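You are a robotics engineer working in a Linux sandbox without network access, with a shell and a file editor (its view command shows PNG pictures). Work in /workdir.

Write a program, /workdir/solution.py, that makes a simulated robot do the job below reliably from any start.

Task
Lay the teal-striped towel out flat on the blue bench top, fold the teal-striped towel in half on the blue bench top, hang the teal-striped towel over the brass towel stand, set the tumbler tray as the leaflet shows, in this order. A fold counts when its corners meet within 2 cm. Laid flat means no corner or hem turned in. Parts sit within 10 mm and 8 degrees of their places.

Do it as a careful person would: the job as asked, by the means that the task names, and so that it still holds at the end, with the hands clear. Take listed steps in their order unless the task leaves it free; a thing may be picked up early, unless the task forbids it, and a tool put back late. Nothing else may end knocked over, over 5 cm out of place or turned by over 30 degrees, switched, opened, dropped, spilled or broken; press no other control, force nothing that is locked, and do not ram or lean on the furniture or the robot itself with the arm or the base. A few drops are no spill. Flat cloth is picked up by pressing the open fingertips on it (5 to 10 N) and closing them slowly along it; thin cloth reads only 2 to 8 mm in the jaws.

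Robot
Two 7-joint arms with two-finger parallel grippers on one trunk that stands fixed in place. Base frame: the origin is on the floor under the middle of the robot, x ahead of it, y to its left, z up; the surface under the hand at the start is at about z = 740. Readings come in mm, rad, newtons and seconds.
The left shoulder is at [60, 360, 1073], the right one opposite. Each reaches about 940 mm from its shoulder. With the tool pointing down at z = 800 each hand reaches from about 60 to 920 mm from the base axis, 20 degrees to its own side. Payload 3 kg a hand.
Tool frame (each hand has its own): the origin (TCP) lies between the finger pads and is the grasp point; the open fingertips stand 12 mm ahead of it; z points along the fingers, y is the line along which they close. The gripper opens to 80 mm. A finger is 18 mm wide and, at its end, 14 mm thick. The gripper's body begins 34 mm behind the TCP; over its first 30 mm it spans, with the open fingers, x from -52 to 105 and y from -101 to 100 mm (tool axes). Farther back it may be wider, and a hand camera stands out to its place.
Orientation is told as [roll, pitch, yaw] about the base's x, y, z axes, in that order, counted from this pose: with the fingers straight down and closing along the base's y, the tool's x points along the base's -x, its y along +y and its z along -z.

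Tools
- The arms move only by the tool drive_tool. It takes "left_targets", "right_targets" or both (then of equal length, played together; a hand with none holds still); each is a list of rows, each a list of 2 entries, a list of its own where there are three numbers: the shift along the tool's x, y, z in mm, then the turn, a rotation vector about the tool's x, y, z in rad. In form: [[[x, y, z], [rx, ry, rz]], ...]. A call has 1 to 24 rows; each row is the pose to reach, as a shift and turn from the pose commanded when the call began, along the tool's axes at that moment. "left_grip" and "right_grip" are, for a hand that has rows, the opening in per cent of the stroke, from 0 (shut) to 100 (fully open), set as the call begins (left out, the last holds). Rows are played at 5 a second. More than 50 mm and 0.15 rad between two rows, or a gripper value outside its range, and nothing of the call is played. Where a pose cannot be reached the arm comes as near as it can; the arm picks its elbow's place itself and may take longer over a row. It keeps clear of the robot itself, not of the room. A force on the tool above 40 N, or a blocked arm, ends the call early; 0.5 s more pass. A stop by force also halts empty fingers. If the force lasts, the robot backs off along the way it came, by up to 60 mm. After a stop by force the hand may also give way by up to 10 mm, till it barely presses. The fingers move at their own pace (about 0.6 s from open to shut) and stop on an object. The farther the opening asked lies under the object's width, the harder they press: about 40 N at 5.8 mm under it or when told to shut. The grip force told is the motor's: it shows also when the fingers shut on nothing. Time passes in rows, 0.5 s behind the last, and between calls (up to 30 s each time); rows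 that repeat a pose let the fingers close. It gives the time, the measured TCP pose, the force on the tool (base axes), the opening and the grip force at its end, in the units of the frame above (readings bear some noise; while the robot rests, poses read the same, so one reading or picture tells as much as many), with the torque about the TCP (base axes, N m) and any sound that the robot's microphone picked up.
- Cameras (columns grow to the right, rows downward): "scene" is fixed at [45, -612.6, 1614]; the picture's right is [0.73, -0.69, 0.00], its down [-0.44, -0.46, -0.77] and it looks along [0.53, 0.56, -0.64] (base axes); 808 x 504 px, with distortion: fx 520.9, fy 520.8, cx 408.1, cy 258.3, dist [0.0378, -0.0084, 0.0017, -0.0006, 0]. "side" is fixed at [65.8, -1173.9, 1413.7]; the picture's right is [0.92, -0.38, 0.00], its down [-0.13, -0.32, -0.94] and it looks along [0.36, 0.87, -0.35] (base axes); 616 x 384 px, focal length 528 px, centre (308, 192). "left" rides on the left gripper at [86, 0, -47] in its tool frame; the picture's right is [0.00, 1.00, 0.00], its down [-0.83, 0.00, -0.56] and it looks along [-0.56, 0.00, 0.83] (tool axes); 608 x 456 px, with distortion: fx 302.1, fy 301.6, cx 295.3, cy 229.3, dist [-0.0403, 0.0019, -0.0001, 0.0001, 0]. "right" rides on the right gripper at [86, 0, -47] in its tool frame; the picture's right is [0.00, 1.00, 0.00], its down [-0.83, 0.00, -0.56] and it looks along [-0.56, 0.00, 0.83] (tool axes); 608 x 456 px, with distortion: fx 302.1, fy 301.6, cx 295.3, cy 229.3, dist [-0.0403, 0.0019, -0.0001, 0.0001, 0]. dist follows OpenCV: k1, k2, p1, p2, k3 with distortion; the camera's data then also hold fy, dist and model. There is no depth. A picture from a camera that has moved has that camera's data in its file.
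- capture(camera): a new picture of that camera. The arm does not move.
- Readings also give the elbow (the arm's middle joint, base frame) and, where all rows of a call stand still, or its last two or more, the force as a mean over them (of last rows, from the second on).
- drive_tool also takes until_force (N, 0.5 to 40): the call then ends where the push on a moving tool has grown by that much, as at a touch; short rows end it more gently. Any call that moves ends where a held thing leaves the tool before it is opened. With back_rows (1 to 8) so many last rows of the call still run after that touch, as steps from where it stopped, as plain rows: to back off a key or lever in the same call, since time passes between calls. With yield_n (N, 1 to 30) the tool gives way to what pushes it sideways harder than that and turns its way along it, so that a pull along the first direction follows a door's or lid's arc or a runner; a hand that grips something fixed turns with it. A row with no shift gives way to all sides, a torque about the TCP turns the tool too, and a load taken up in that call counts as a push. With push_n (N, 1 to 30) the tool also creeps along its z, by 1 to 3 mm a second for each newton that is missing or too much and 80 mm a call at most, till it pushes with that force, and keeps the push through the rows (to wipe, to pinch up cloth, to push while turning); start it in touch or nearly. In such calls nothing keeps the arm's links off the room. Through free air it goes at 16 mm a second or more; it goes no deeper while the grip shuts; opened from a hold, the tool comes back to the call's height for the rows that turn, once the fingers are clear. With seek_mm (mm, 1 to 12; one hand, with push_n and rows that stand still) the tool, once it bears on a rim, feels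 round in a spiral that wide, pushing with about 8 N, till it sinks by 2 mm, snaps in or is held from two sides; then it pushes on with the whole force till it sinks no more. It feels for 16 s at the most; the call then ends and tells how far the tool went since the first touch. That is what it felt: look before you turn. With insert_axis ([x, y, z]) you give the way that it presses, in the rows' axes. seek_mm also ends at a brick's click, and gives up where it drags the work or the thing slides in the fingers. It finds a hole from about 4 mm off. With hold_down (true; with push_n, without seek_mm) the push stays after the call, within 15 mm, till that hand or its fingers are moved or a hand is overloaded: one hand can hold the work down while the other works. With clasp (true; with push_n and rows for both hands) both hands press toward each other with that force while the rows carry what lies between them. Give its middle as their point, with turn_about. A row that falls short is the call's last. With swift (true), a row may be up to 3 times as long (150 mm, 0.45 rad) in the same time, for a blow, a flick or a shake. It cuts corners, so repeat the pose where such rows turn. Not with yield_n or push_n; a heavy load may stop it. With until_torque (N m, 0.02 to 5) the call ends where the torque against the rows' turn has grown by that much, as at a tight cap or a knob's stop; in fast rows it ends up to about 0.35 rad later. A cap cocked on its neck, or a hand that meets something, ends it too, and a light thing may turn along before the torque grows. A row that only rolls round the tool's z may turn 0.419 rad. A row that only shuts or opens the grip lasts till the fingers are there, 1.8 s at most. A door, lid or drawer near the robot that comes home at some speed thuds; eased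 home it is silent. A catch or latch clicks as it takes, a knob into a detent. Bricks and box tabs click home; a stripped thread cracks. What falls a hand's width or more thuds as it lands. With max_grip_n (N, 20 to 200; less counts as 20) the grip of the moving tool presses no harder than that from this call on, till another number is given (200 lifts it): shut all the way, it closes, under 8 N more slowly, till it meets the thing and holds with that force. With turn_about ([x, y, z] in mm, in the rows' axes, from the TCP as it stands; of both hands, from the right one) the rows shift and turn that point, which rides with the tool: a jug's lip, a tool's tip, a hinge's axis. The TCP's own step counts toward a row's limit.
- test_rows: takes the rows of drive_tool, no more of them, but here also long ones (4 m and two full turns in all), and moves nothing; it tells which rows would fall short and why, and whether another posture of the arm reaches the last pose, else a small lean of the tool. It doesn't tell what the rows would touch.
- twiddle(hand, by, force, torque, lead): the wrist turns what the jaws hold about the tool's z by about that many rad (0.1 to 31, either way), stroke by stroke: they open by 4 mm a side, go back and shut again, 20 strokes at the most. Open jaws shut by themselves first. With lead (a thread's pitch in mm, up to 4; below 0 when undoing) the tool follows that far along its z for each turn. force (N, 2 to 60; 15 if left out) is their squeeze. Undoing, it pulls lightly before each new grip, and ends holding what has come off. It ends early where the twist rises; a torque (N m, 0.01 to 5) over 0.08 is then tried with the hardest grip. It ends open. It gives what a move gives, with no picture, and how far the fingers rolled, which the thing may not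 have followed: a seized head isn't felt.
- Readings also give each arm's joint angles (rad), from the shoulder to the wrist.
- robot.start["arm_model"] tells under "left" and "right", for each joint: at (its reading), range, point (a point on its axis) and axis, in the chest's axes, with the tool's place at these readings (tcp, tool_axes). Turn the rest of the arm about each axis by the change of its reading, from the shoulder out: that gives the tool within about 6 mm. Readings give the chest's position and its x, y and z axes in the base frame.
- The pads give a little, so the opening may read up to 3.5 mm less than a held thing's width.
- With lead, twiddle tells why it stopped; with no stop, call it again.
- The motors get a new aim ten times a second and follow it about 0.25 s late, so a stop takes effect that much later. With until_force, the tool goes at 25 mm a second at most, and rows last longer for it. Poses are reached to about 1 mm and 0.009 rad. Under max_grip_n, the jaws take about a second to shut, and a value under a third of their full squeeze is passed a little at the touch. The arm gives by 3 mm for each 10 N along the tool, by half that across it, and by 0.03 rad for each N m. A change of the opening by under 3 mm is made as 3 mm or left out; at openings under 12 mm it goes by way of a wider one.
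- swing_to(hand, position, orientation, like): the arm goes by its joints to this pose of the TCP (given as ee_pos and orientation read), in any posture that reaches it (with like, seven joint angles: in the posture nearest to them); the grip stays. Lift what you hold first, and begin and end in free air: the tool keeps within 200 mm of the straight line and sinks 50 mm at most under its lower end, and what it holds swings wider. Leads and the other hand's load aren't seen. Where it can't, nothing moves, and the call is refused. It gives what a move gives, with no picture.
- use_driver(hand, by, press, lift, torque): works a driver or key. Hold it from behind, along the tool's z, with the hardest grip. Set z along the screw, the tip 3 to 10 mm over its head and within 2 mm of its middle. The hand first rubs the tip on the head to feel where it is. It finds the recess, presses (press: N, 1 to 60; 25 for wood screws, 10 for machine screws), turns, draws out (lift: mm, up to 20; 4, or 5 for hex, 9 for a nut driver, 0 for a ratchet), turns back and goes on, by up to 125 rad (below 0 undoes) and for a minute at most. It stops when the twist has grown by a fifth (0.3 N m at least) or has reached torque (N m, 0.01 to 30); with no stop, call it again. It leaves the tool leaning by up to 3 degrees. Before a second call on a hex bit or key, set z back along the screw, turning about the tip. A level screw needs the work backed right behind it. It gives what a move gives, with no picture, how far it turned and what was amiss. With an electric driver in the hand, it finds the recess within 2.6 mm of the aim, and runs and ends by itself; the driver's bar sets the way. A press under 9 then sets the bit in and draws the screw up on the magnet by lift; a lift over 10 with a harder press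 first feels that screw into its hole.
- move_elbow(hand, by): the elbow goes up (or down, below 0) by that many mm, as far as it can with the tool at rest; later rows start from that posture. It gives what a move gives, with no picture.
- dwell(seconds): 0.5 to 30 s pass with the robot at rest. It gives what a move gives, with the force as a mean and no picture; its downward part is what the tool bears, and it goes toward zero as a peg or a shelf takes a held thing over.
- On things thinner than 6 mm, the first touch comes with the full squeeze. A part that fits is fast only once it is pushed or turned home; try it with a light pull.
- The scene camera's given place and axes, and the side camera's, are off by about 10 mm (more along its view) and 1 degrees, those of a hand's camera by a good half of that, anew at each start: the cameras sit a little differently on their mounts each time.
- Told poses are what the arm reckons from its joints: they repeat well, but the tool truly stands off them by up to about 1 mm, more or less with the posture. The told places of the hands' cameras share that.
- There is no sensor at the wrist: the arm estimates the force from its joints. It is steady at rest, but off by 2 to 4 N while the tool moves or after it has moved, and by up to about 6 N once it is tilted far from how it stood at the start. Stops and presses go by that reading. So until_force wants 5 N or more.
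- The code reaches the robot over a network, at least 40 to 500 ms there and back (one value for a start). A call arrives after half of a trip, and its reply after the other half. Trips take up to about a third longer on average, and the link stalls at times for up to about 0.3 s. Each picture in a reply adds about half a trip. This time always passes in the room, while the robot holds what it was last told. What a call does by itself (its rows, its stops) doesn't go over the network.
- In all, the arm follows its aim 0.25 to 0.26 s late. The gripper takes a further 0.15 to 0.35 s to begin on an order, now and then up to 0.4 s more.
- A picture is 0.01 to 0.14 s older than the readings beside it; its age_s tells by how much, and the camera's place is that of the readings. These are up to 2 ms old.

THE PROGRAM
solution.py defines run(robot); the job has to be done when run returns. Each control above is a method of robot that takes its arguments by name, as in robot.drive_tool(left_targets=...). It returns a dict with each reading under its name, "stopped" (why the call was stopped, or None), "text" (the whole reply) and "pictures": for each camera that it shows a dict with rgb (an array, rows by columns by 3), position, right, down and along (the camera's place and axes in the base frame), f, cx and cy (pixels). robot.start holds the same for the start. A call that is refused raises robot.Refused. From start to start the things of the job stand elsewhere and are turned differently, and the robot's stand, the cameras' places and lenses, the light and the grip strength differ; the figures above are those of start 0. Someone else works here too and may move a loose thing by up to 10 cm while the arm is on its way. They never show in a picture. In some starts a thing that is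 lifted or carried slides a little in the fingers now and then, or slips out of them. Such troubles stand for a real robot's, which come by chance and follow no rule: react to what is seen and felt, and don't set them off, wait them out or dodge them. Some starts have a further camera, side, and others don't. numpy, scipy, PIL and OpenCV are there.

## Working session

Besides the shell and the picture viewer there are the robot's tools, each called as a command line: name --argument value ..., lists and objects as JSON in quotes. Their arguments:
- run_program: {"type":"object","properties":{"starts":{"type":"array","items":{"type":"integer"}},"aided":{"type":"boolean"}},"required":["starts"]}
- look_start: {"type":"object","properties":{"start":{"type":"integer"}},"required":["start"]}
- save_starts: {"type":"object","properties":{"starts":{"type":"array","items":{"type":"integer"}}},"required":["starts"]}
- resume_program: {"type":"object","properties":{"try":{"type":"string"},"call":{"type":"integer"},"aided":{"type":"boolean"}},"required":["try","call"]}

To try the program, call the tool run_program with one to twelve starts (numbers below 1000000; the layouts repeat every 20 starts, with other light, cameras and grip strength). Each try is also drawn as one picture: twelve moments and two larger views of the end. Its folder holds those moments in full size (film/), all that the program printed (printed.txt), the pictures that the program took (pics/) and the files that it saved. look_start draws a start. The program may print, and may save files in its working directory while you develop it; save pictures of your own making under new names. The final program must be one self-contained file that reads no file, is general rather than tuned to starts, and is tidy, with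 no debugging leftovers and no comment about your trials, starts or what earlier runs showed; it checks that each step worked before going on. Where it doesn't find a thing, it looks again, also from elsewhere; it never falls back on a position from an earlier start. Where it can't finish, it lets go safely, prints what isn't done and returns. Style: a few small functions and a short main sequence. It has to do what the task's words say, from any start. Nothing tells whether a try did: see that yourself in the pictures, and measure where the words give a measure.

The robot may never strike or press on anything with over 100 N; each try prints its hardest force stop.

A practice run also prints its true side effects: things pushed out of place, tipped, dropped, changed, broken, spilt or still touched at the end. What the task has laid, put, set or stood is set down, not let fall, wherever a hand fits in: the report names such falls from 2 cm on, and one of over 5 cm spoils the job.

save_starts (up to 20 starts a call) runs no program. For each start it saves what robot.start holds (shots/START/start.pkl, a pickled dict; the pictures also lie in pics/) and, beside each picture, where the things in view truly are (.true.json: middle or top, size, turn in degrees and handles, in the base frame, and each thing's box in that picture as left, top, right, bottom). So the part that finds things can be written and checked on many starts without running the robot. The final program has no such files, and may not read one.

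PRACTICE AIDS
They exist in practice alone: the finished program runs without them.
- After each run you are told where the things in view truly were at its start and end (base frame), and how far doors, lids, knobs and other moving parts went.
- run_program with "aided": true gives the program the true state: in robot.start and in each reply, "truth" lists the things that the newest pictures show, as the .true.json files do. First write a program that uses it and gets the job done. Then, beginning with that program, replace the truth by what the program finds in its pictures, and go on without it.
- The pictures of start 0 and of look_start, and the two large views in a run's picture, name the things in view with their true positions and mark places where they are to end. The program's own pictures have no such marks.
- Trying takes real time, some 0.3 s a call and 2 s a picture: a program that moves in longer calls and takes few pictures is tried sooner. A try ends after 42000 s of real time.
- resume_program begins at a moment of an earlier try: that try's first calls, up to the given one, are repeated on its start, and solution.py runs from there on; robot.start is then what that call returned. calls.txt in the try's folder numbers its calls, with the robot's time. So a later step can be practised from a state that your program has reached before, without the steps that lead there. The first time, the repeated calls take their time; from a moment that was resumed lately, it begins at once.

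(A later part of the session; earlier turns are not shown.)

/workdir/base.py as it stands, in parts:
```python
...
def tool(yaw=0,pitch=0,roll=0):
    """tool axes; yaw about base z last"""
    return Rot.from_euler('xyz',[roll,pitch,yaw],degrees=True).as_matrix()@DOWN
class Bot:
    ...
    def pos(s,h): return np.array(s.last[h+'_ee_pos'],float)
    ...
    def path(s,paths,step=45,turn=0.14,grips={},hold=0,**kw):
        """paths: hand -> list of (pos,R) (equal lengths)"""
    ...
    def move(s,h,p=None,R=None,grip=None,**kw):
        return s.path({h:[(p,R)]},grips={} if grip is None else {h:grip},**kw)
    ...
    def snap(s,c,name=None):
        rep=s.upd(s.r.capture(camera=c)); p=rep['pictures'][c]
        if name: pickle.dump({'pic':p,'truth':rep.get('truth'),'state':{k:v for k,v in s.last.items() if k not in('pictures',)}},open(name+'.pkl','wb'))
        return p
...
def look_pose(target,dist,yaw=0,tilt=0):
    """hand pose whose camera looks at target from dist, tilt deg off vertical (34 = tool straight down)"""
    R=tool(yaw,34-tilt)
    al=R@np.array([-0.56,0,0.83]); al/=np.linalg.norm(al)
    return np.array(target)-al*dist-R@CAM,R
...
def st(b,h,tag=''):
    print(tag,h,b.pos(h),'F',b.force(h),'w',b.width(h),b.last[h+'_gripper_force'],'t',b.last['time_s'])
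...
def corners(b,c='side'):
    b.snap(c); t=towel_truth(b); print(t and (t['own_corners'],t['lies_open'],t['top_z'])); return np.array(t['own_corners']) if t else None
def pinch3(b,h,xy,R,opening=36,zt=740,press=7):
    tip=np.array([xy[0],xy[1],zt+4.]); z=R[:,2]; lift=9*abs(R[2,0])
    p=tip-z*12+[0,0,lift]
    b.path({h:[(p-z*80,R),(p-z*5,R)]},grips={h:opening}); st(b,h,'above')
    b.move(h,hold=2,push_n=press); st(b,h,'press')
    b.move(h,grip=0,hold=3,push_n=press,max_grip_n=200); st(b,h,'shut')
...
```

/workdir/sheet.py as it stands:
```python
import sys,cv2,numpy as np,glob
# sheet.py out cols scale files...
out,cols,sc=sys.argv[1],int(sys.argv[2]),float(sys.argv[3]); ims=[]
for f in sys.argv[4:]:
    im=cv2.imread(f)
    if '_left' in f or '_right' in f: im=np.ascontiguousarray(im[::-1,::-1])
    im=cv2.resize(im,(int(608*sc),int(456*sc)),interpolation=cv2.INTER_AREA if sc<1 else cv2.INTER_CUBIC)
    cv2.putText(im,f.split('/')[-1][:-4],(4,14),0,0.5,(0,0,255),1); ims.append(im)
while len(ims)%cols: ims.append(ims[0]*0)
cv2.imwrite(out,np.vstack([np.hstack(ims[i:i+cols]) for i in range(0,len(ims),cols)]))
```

View /workdir/tmp/a.png

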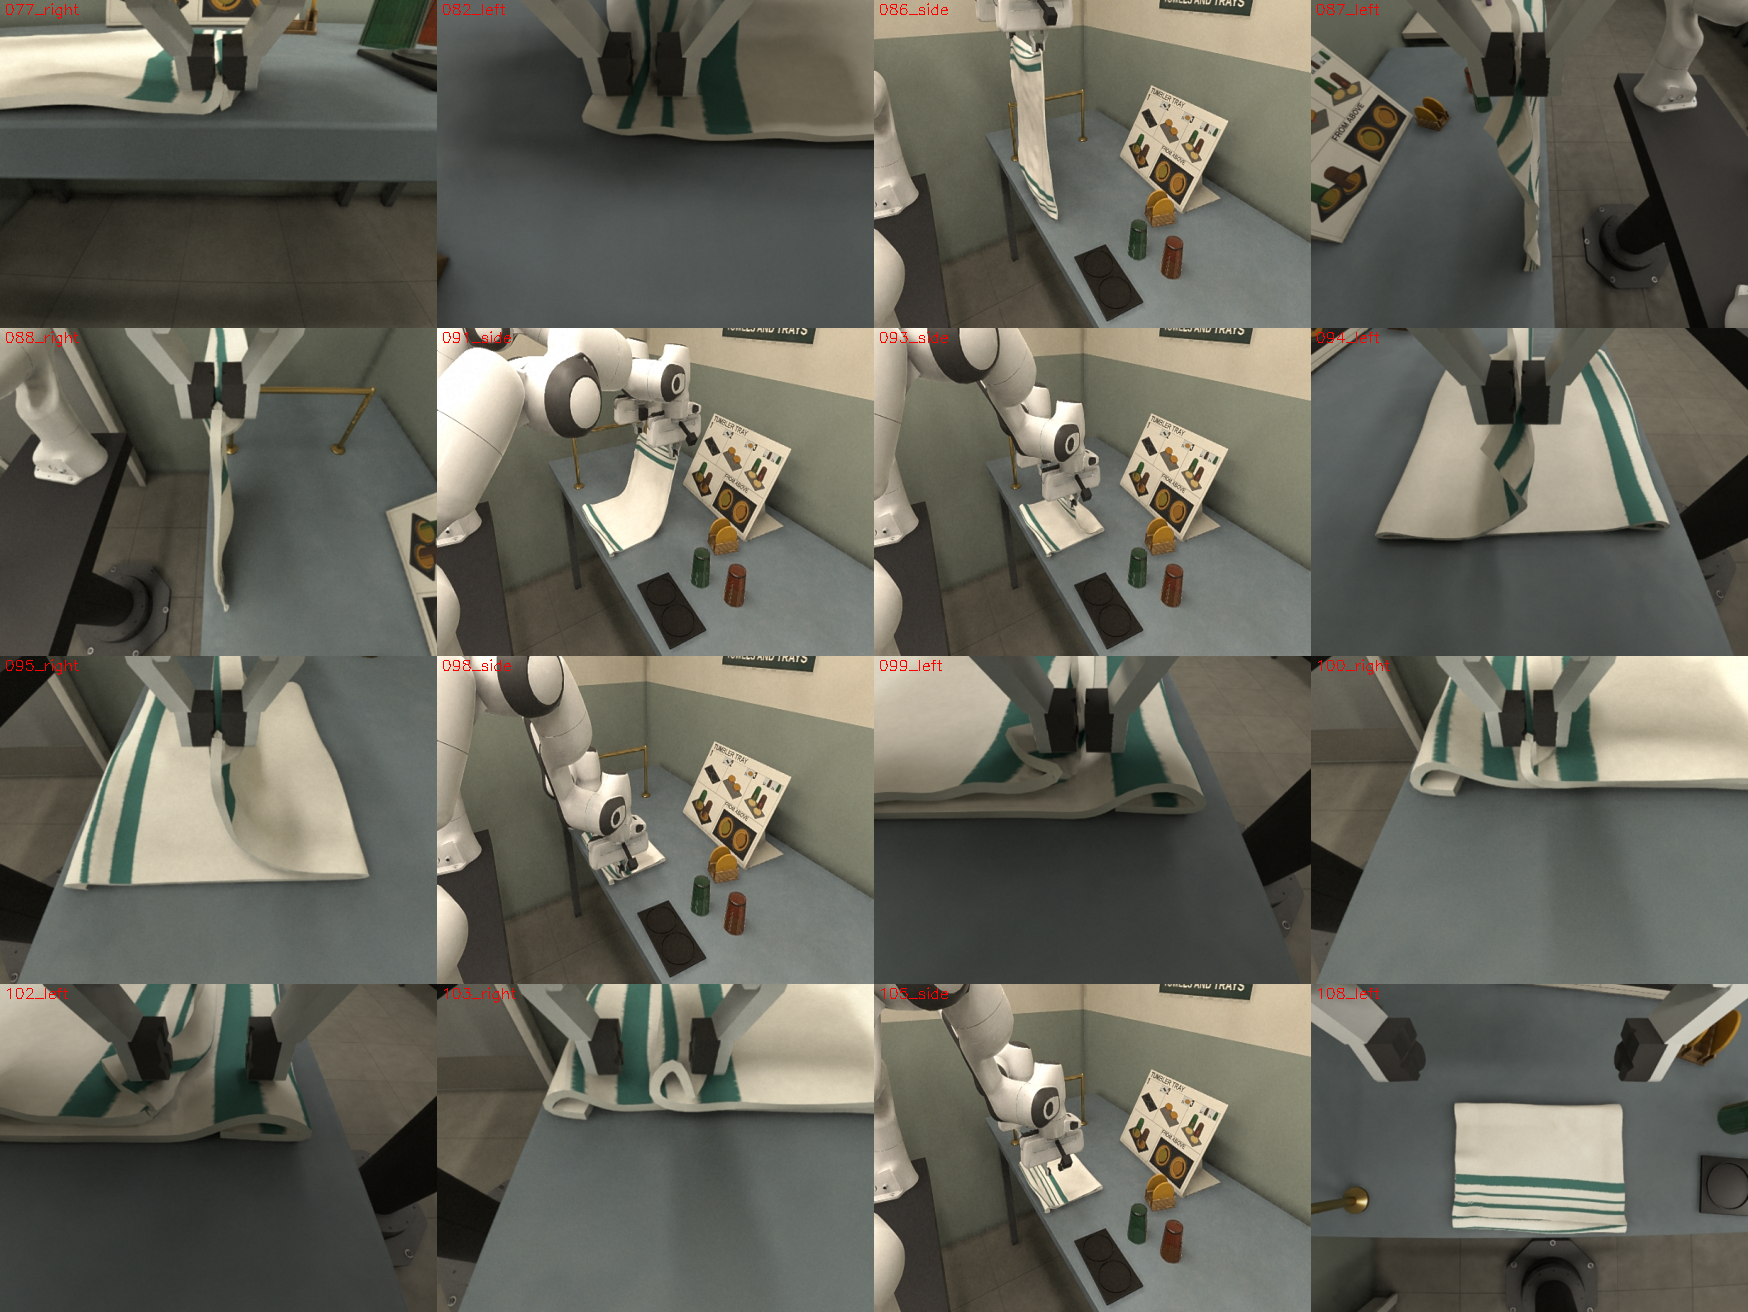

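```bash
cd /workdir
cat > t1.py <<'E'
def things(b,name):
    return [t for t in b.last['truth'] if name in t['name']]
def run(robot):
    b=Bot(robot)
    p=b.snap('left')
    pinch3(b,'left',[682,81],tool(-90),opening=40,zt=744); b.snap('left')
    b.path({'left':[([682,81,790],None),([650,100,1030],None)]},step=30,hold=2); st(b,'left'); corners(b); b.snap('left')
    ys=410; xr=717
    b.path({'left':[([690,250,1230],tool(-45)),([xr,ys+70,1230],tool(0)),([xr,ys+45,1085],tool(0))]},hold=2); corners(b)
    b.path({'left':[([xr,ys-10,1075],tool(0,0,10)),([xr,ys-80,1030],tool(0,0,25))]},step=15); corners(b)
    b.path({'left':[([xr,ys-108,950],tool(0,0,40)),([xr,ys-80,880],tool(0,0,48))]},step=15); corners(b); st(b,'left'); b.snap('left')
    b.move('left',grip=30,hold=3); b.path({'left':[([xr,ys-140,910],None),([xr-50,ys-200,1100],tool(0))]}); corners(b); b.snap('scene')
    # tray
    h='right'; u=np.array([np.cos(np.radians(85)),np.sin(np.radians(85)),0]); C=np.array([548,-314,746.])
    for m,ring in [([824,-241],C+47*u),([838,-199],C-47*u)]:
        R=tool(-18); b.path({h:[([m[0]-30,m[1],920],R),([m[0],m[1],860],R),([m[0],m[1],818],R)]},grips={h:24}); st(b,h)
        b.move(h,grip=0,hold=3,max_grip_n=30); st(b,h); b.snap(h)
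        R=tool(-5,0,43); z=R[:,2]; tcp=ring+u*37+[0,0,2.2]-z*72
        b.path({h:[([m[0],m[1],880],None),([m[0]-40,m[1],930],None),(tcp+[0,0,130],R),(tcp+[0,0,8],R)]}); st(b,h); b.snap(h)
        b.move(h,tcp+[0,0,-4],until_force=5,step=4); st(b,h); print('aim',tcp); b.snap(h)
        b.move(h,b.pos(h)+[0,0,1.5],grip=40,hold=2); b.move(h,grip=76,hold=2); b.snap(h); print(things(b,'mat')); st(b,h)
        b.path({h:[(b.pos(h)-u*22,None),(b.pos(h)-u*50+[0,0,60],None)]},step=8); b.snap(h); print(things(b,'mat'))
        b.path({h:[(b.pos(h)+[0,0,80],None),([600,-300,950],tool(0))]})
    for g,ring in [([678,-288],C+47*u),([719,-385],C-47*u)]:
        R=tool(85); b.path({h:[([g[0],g[1],900],R),([g[0],g[1],803],R)]},grips={h:80}); st(b,h)
        b.move(h,grip=0,hold=3,max_grip_n=25); st(b,h); b.snap(h)
        b.path({h:[([g[0],g[1],920],R),([ring[0],ring[1],920],R),([ring[0],ring[1],822],R)]}); st(b,h)
        b.move(h,[ring[0],ring[1],808],until_force=6,step=4); st(b,h)
        b.move(h,grip=80,hold=3); b.move(h,b.pos(h)+[0,0,100])
    b.move(h,*look_pose(C,300,0,20)); b.snap(h)
E
cat base.py t1.py > solution.py; tail -1 runs/011_start3/calls.txt
```

```text
85 130.2 s capture
```

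resume_program --try "runs/011_start3" --call 85 --aided true

```text
start 3: the program ran to its end; ended at 234 s after 61 calls; force stops 0; side effects: none; picture: runs/012_start3/film.png
truly, at the start (base frame, mm): teal-striped towel middle [614.0, 87.0, 760.0], its own corners [[484.0, 23.0, 743.0], [598.0, 62.0, 743.0], [721.0, 75.0, 762.0], [536.0, 245.0, 744.0]], 33% lying open; blue bench top top [815.0, 20.0, 740.0], turned -90.0 degrees; tumbler tray middle [548.0, -314.0, 744.0], turned 85.0 degrees; round mat middle [838.0, -199.0, 784.0], turned -18.0 degrees; tooth glass middle [678.0, -288.0, 783.0], turned -87.0 degrees; round mat middle [824.0, -241.0, 784.0], turned -18.0 degrees; tooth glass middle [719.0, -385.0, 783.0], turned -122.0 degrees
truly, at the end (base frame, mm): teal-striped towel middle [701.0, 405.0, 918.0], its own corners [[754.0, 456.0, 951.0], [623.0, 430.0, 927.0], [621.0, 447.0, 846.0], [770.0, 472.0, 837.0]], 16% lying open; blue bench top top [815.0, 20.0, 740.0], turned -90.0 degrees; tumbler tray middle [548.0, -314.0, 744.0], turned 85.0 degrees; round mat middle [542.0, -361.0, 749.0], turned 85.0 degrees; tooth glass middle [552.0, -267.0, 796.0], turned -87.0 degrees; round mat middle [553.0, -271.0, 750.0], turned 82.0 degrees; tooth glass middle [545.0, -361.0, 795.0], turned -122.0 degrees; coaster rack middle [833.0, -220.0, 757.0], turned -108.0 degrees
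 {'name': 'round mat', 'centre': [554.0, -269.0, 761.0], 'size': [76.0, 76.0, 6.0], 'yaw': 82.0, 'tilt': 161, 'foot_top_z': [744.0, 778.0]}]
 right [ 551.1 -279.7  801.5] F [-1.7  0.  -3.4] w 76.4 0.1 t 175.8
[{'name': 'round mat', 'centre': [838.0, -199.0, 784.0], 'size': [76.0, 76.0, 6.0], 'yaw': -18.0, 'tilt': 90, 'foot_top_z': [744.0, 824.0]}, {'name': 'round mat', 'centre': [553.0, -271.0, 751.0], 'size': [76.0, 76.0, 6.0], 'yaw': 82.0, 'tilt': 178, 'foot_top_z': [746.0, 756.0]}]
 right [ 838.4 -197.   819.9] F [ 0.2 -0.9 -0.3] w 23.6 0.1 t 185.0
 right [ 838.  -197.7  818.5] F [ 0.5 -0.4 -1. ] w 5.3 23.8 t 187.2
 right [ 543.1 -373.5  808.5] F [-0.8 -0.6 -3.4] w 4.9 23.7 t 191.4
stopped stopped in row 3 (right hand): the force on the tool changed by as much as was asked; the commanded pose now lies on the row's line, as far along as the tool got
 right [ 542.7 -373.2  805.8] F [-1.9 -2.6 -3.2] w 4.9 24.1 t 193.2
aim [ 542.84875727 -372.87897381  800.85746652]
[{'name': 'round mat', 'centre': [542.0, -357.0, 762.0], 'size': [76.0, 76.0, 6.0], 'yaw': 84.0, 'tilt': 160, 'foot_top_z': [745.0, 779.0]}, {'name': 'round mat', 'centre': [553.0, -271.0, 751.0], 'size': [76.0, 76.0, 6.0], 'yaw': 82.0, 'tilt': 178, 'foot_top_z': [746.0, 755.0]}]
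 right [ 542.6 -372.9  807. ] F [-1.9 -1.3 -3.2] w 76.0 0.1 t 196.9
[{'name': 'round mat', 'centre': [542.0, -361.0, 749.0], 'size': [76.0, 76.0, 6.0], 'yaw': 85.0, 'tilt': 180, 'foot_top_z': [746.0, 752.0]}, {'name': 'round mat', 'centre': [553.0, -271.0, 751.0], 'size': [76.0, 76.0, 6.0], 'yaw': 82.0, 'tilt': 178, 'foot_top_z': [746.0, 755.0]}]
 right [ 677.7 -286.6  803.1] F [ 0.  -1.3  0.7] w 80.2 0.1 t 207.2
 right [ 677.3 -287.1  803.2] F [ 0.  -1.5  0.8] w 50.5 24.3 t 209.2
 right [ 552.1 -266.4  822.2] F [-1.7 -0.6 -1.2] w 50.5 24.0 t 212.2
stopped stopped in row 3 (right hand): the force on the tool changed by as much as was asked; the commanded pose now lies on the row's line, as far along as the tool got
 right [ 552.6 -267.1  817. ] F [-1.7  0.4  0.5] w 50.5 24.3 t 213.7
 right [ 719.1 -384.6  802.5] F [-0.3 -0.1  0.9] w 79.8 0.0 t 219.6
 right [ 719.3 -385.1  802.3] F [-0.3 -0.4  1. ] w 50.2 23.7 t 221.8
 right [ 543.3 -359.9  822.6] F [ 0.1 -3.8 -0.6] w 50.2 24.5 t 225.1
stopped stopped in row 4 (right hand): the force on the tool changed by as much as was asked; the commanded pose now lies on the row's line, as far along as the tool got
 right [ 544.5 -361.   813.8] F [-1.  -4.7  1.3] w 50.2 24.1 t 226.8
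```

```bash
cd /workdir; head -22 runs/012_start3/printed.txt | cut -c1-200;  python3 sheet.py tmp/a.png 5 0.6 $(ls runs/012_start3/pics/*.png | tail -n 22 | sed -n '1,15p;20,22p')
```

```text
above left [683.8  80.9 764.9] F [0.3 1.4 1.4] w 39.9 0.0 t 134.5
press left [683.9  80.7 761.5] F [0.2 0.6 3.8] w 39.9 0.0 t 135.9
shut left [683.9  80.6 761. ] F [-0.5  0.6  6.2] w 4.9 24.1 t 138.2
 left [ 650.9  100.6 1027.4] F [-0.7  1.6  1.6] w 4.6 23.5 t 141.8
([[684.0, 20.0, 806.0], [669.0, 160.0, 810.0], [660.0, 174.0, 743.0], [664.0, 14.0, 743.0]], 0.16, 1031.0)
([[776.0, 491.0, 859.0], [656.0, 491.0, 871.0], [665.0, 522.0, 780.0], [765.0, 465.0, 766.0]], 0.13, 1088.0)
([[778.0, 477.0, 870.0], [640.0, 446.0, 878.0], [636.0, 479.0, 789.0], [781.0, 458.0, 770.0]], 0.18, 1033.0)
([[757.0, 457.0, 947.0], [622.0, 427.0, 928.0], [619.0, 442.0, 846.0], [773.0, 471.0, 835.0]], 0.17, 988.0)
 left [717.7 329.3 880.2] F [-0.8  1.1  4.4] w 4.6 23.7 t 154.0
([[754.0, 456.0, 951.0], [623.0, 430.0, 927.0], [621.0, 449.0, 846.0], [770.0, 472.0, 837.0]], 0.16, 987.0)
 right [ 823.1 -240.2  819. ] F [-1.2 -0.1 -0.8] w 24.3 0.0 t 163.2
 right [ 822.2 -240.   817.3] F [-0.9  0.8 -1.3] w 5.3 24.1 t 165.2
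 right [ 551.  -278.7  810. ] F [-2.2  0.9 -4.3] w 5.3 24.3 t 169.2
stopped stopped in row 4 (right hand): the force on the tool changed by as much as was asked; the commanded pose now lies on the row's line, as far along as the tool got
 right [ 551.4 -278.7  800. ] F [-2.  -0.5 -3. ] w 5.3 24.0 t 171.4
aim [ 551.04139709 -279.23667219  800.85746652]
[{'name': 'round mat', 'centre': [838.0, -199.0, 784.0], 'size': [76.0, 76.0, 6.0], 'yaw': -18.0, 'tilt': 90, 'foot_top_z': [744.0, 824.0]}, {'name': 'round mat', 'centre': [554.0, -269.0, 761.0], 'si
 right [ 551.1 -279.7  801.5] F [-1.7  0.  -3.4] w 76.4 0.1 t 175.8
[{'name': 'round mat', 'centre': [838.0, -199.0, 784.0], 'size': [76.0, 76.0, 6.0], 'yaw': -18.0, 'tilt': 90, 'foot_top_z': [744.0, 824.0]}, {'name': 'round mat', 'centre': [553.0, -271.0, 751.0], 'si
 right [ 838.4 -197.   819.9] F [ 0.2 -0.9 -0.3] w 23.6 0.1 t 185.0
 right [ 838.  -197.7  818.5] F [ 0.5 -0.4 -1. ] w 5.3 23.8 t 187.2
 right [ 543.1 -373.5  808.5] F [-0.8 -0.6 -3.4] w 4.9 23.7 t 191.4
```

View /workdir/tmp/a.png

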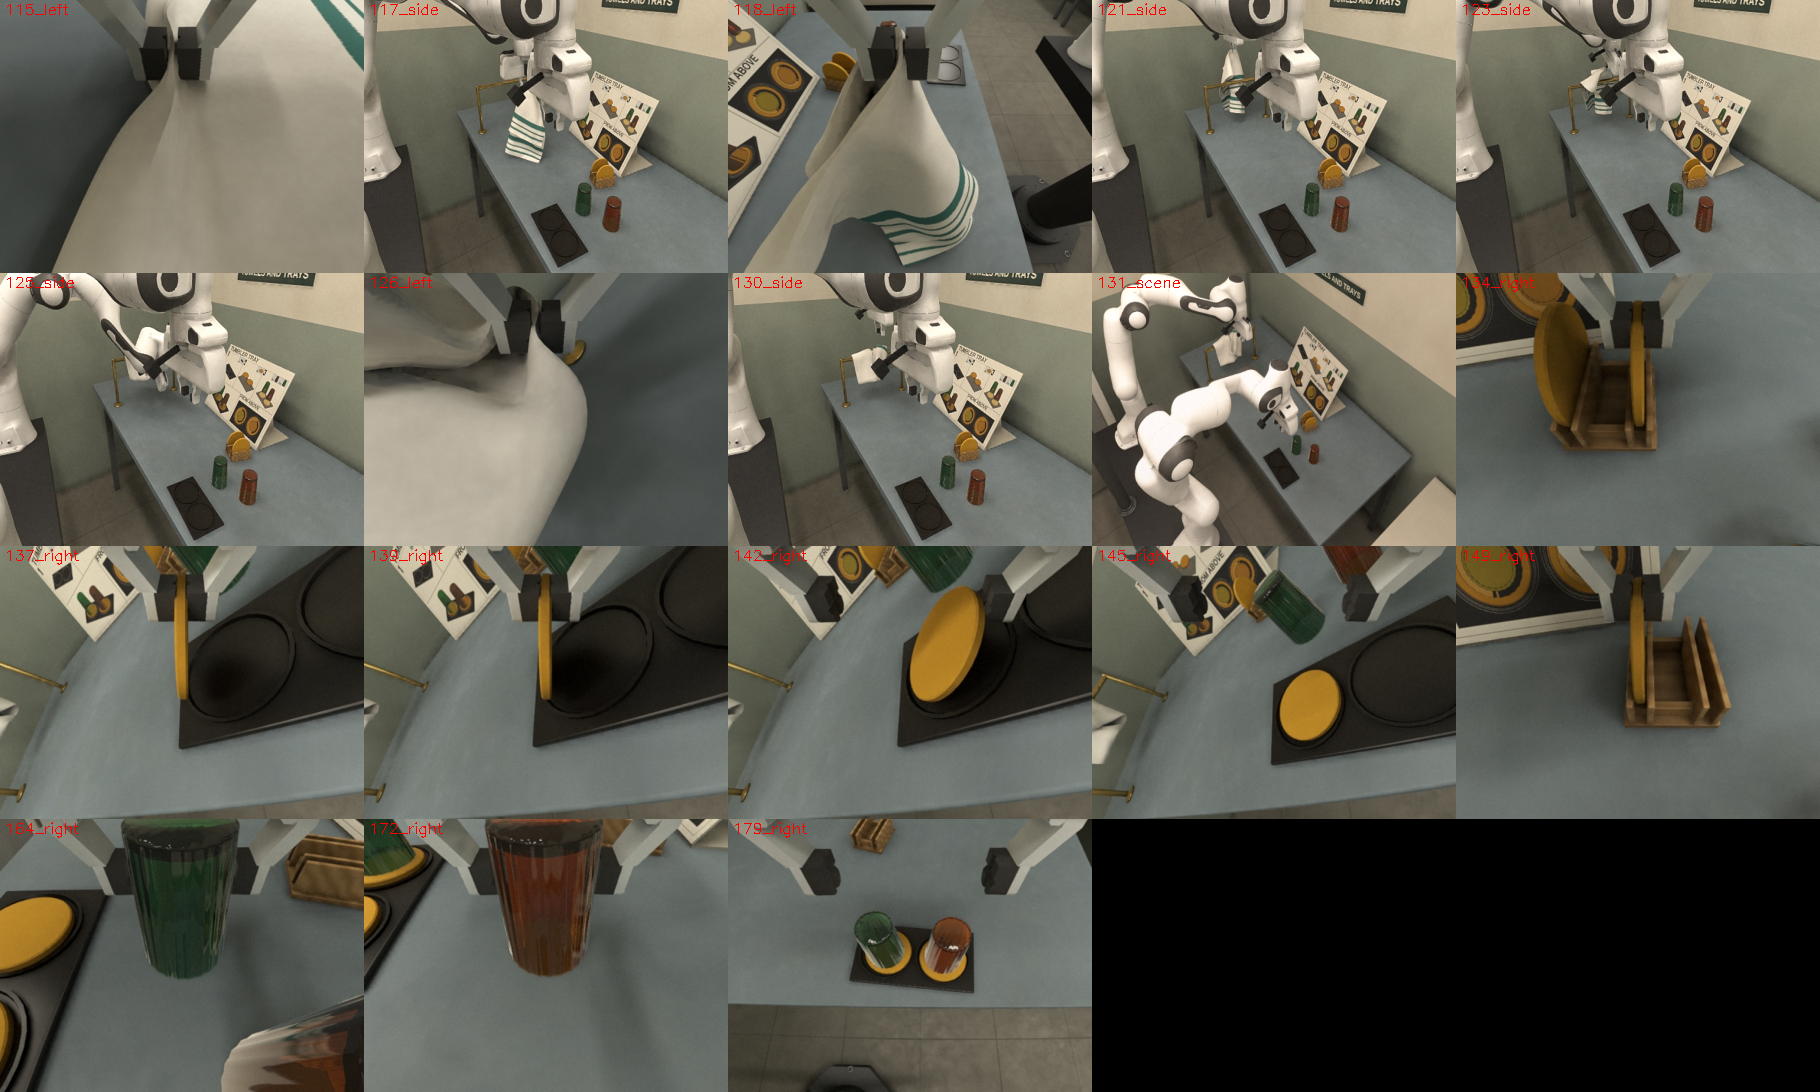

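```bash
cd /workdir
cat > t1.py <<'E'
def run(robot):
    b=Bot(robot)
    V=[(([520,150,740],560,0,5),([570,-300,740],560,0,5)),
       (([600,330,740],520,35,25),([600,-380,740],500,-35,25)),
       (([620,40,740],480,-60,32),([620,-200,740],480,60,32))]
    out={'left':[robot.start['pictures']['left']],'right':[robot.start['pictures']['right']]}
    for l,r in V:
        b.path({'left':[look_pose(*l)],'right':[look_pose(*r)]},hold=1)
        for h in out: out[h].append(b.snap(h))
    pickle.dump(out,open('views.pkl','wb'))
E
cat base.py t1.py > solution.py
```

```text
(no output)
```

run_program --starts '[20,21,22,43,24,25,26,27,28,29,63,83]'

```text
start 20: the program ran to its end; ended at 12 s after 9 calls; force stops 0; side effects: none; picture: runs/013_start20/film.png
truly, at the start (base frame, mm): 
truly, at the end (base frame, mm):

start 21: the program ran to its end; ended at 7 s after 9 calls; force stops 0; side effects: none; picture: runs/013_start21/film.png
truly, at the start (base frame, mm): 
truly, at the end (base frame, mm):

start 22: the program ran to its end; ended at 10 s after 9 calls; force stops 0; side effects: none; picture: runs/013_start22/film.png
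truly, at the start (base frame, mm): 
truly, at the end (base frame, mm):

start 43: the program ran to its end; ended at 10 s after 9 calls; force stops 0; side effects: none; picture: runs/013_start43/film.png
truly, at the start (base frame, mm): teal-striped towel middle [614.0, 87.0, 760.0], its own corners [[484.0, 23.0, 743.0], [598.0, 62.0, 743.0], [721.0, 75.0, 762.0], [536.0, 245.0, 744.0]], 33% lying open; blue bench top top [815.0, 20.0, 740.0], turned -90.0 degrees; tumbler tray middle [548.0, -314.0, 744.0], turned 85.0 degrees; round mat middle [838.0, -199.0, 784.0], turned -18.0 degrees; tooth glass middle [678.0, -288.0, 783.0], turned -87.0 degrees; round mat middle [824.0, -241.0, 784.0], turned -18.0 degrees; tooth glass middle [719.0, -385.0, 783.0], turned -122.0 degrees
truly, at the end (base frame, mm): teal-striped towel middle [614.0, 87.0, 760.0], its own corners [[484.0, 23.0, 743.0], [598.0, 62.0, 743.0], [721.0, 75.0, 762.0], [536.0, 245.0, 744.0]], 33% lying open; blue bench top top [815.0, 20.0, 740.0], turned -90.0 degrees; tumbler tray middle [548.0, -314.0, 744.0], turned 85.0 degrees; round mat middle [838.0, -199.0, 784.0], turned -18.0 degrees; tooth glass middle [678.0, -288.0, 783.0], turned -87.0 degrees; round mat middle [824.0, -241.0, 784.0], turned -18.0 degrees; tooth glass middle [719.0, -385.0, 783.0], turned -122.0 degrees

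start 24: the program ran to its end; ended at 7 s after 9 calls; force stops 0; side effects: none; picture: runs/013_start24/film.png
truly, at the start (base frame, mm): 
truly, at the end (base frame, mm):

start 25: the program ran to its end; ended at 8 s after 9 calls; force stops 0; side effects: none; picture: runs/013_start25/film.png
truly, at the start (base frame, mm): 
truly, at the end (base frame, mm):

start 26: the program ran to its end; ended at 8 s after 9 calls; force stops 0; side effects: none; picture: runs/013_start26/film.png
truly, at the start (base frame, mm): 
truly, at the end (base frame, mm):

start 27: the program ran to its end; ended at 8 s after 9 calls; force stops 0; side effects: none; picture: runs/013_start27/film.png
truly, at the start (base frame, mm): 
truly, at the end (base frame, mm):

start 28: the program ran to its end; ended at 10 s after 9 calls; force stops 0; side effects: none; picture: runs/013_start28/film.png
truly, at the start (base frame, mm): 
truly, at the end (base frame, mm):

start 29: the program ran to its end; ended at 9 s after 9 calls; force stops 0; side effects: none; picture: runs/013_start29/film.png
truly, at the start (base frame, mm): 
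truly, at the end (base frame, mm):

start 63: the program ran to its end; ended at 7 s after 9 calls; force stops 0; side effects: none; picture: runs/013_start63/film.png
truly, at the start (base frame, mm): teal-striped towel middle [614.0, 87.0, 760.0], its own corners [[484.0, 23.0, 743.0], [598.0, 62.0, 743.0], [721.0, 75.0, 762.0], [536.0, 245.0, 744.0]], 33% lying open; blue bench top top [815.0, 20.0, 740.0], turned -90.0 degrees; tumbler tray middle [548.0, -314.0, 744.0], turned 85.0 degrees; round mat middle [838.0, -199.0, 784.0], turned -18.0 degrees; tooth glass middle [678.0, -289.0, 783.0], turned -87.0 degrees; round mat middle [824.0, -241.0, 784.0], turned -18.0 degrees; tooth glass middle [719.0, -385.0, 783.0], turned -122.0 degrees
truly, at the end (base frame, mm): teal-striped towel middle [614.0, 87.0, 760.0], its own corners [[484.0, 23.0, 743.0], [598.0, 62.0, 743.0], [721.0, 75.0, 762.0], [536.0, 245.0, 744.0]], 33% lying open; blue bench top top [815.0, 20.0, 740.0], turned -90.0 degrees; tumbler tray middle [548.0, -314.0, 744.0], turned 85.0 degrees; round mat middle [838.0, -199.0, 784.0], turned -18.0 degrees; tooth glass middle [678.0, -289.0, 783.0], turned -87.0 degrees; round mat middle [824.0, -241.0, 784.0], turned -18.0 degrees; tooth glass middle [719.0, -385.0, 783.0], turned -122.0 degrees

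start 83: the program ran to its end; ended at 8 s after 9 calls; force stops 0; side effects: none; picture: runs/013_start83/film.png
truly, at the start (base frame, mm): teal-striped towel middle [614.0, 87.0, 760.0], its own corners [[484.0, 23.0, 743.0], [598.0, 62.0, 743.0], [721.0, 75.0, 762.0], [536.0, 245.0, 744.0]], 33% lying open; blue bench top top [815.0, 20.0, 740.0], turned -90.0 degrees; tumbler tray middle [548.0, -314.0, 744.0], turned 85.0 degrees; round mat middle [838.0, -199.0, 784.0], turned -18.0 degrees; tooth glass middle [678.0, -288.0, 783.0], turned -87.0 degrees; round mat middle [824.0, -241.0, 784.0], turned -18.0 degrees; tooth glass middle [719.0, -385.0, 783.0], turned -122.0 degrees
truly, at the end (base frame, mm): teal-striped towel middle [614.0, 87.0, 760.0], its own corners [[484.0, 23.0, 743.0], [598.0, 62.0, 743.0], [721.0, 75.0, 762.0], [536.0, 245.0, 744.0]], 33% lying open; blue bench top top [815.0, 20.0, 740.0], turned -90.0 degrees; tumbler tray middle [548.0, -314.0, 744.0], turned 85.0 degrees; round mat middle [838.0, -199.0, 784.0], turned -18.0 degrees; tooth glass middle [678.0, -288.0, 783.0], turned -87.0 degrees; round mat middle [824.0, -241.0, 784.0], turned -18.0 degrees; tooth glass middle [719.0, -385.0, 783.0], turned -122.0 degrees
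```

run_program --starts '[30,31,32,33,34,35,36,37,38,39]'

```text
start 30: the program ran to its end; ended at 9 s after 9 calls; force stops 0; side effects: none; picture: runs/014_start30/film.png
truly, at the start (base frame, mm): 
truly, at the end (base frame, mm):

start 31: the program ran to its end; ended at 10 s after 9 calls; force stops 0; side effects: none; picture: runs/014_start31/film.png
truly, at the start (base frame, mm): 
truly, at the end (base frame, mm):

start 32: the program ran to its end; ended at 9 s after 9 calls; force stops 0; side effects: none; picture: runs/014_start32/film.png
truly, at the start (base frame, mm): 
truly, at the end (base frame, mm):

start 33: the program ran to its end; ended at 10 s after 9 calls; force stops 0; side effects: none; picture: runs/014_start33/film.png
truly, at the start (base frame, mm): 
truly, at the end (base frame, mm):

start 34: the program ran to its end; ended at 8 s after 9 calls; force stops 0; side effects: none; picture: runs/014_start34/film.png
truly, at the start (base frame, mm): 
truly, at the end (base frame, mm):

start 35: the program ran to its end; ended at 10 s after 9 calls; force stops 0; side effects: none; picture: runs/014_start35/film.png
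truly, at the start (base frame, mm): 
truly, at the end (base frame, mm):

start 36: the program ran to its end; ended at 12 s after 9 calls; force stops 0; side effects: none; picture: runs/014_start36/film.png
truly, at the start (base frame, mm): 
truly, at the end (base frame, mm):

start 37: the program ran to its end; ended at 9 s after 9 calls; force stops 0; side effects: none; picture: runs/014_start37/film.png
truly, at the start (base frame, mm): 
truly, at the end (base frame, mm):

start 38: the program ran to its end; ended at 13 s after 9 calls; force stops 0; side effects: none; picture: runs/014_start38/film.png
truly, at the start (base frame, mm): 
truly, at the end (base frame, mm):

start 39: the program ran to its end; ended at 8 s after 9 calls; force stops 0; side effects: none; picture: runs/014_start39/film.png
truly, at the start (base frame, mm): 
truly, at the end (base frame, mm):
```

```bash
cd /workdir; ls -d runs/01[34]*; python3 -c "import cv2,scipy;print(cv2.__version__,scipy.__version__)"; python3 sheet.py tmp/a.png 4 0.75 $(ls runs/013_start25/pics/*_left.png)  $(ls runs/013_start25/pics/*_right.png) $(ls runs/013_start43/pics/*_left.png)  $(ls runs/013_start43/pics/*_right.png)
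```

```text
runs/013_start20
runs/013_start21
runs/013_start22
runs/013_start24
runs/013_start25
runs/013_start26
runs/013_start27
runs/013_start28
runs/013_start29
runs/013_start43
runs/013_start63
runs/013_start83
runs/014_start30
runs/014_start31
runs/014_start32
runs/014_start33
runs/014_start34
runs/014_start35
runs/014_start36
runs/014_start37
runs/014_start38
runs/014_start39
4.12.0 1.16.1
```

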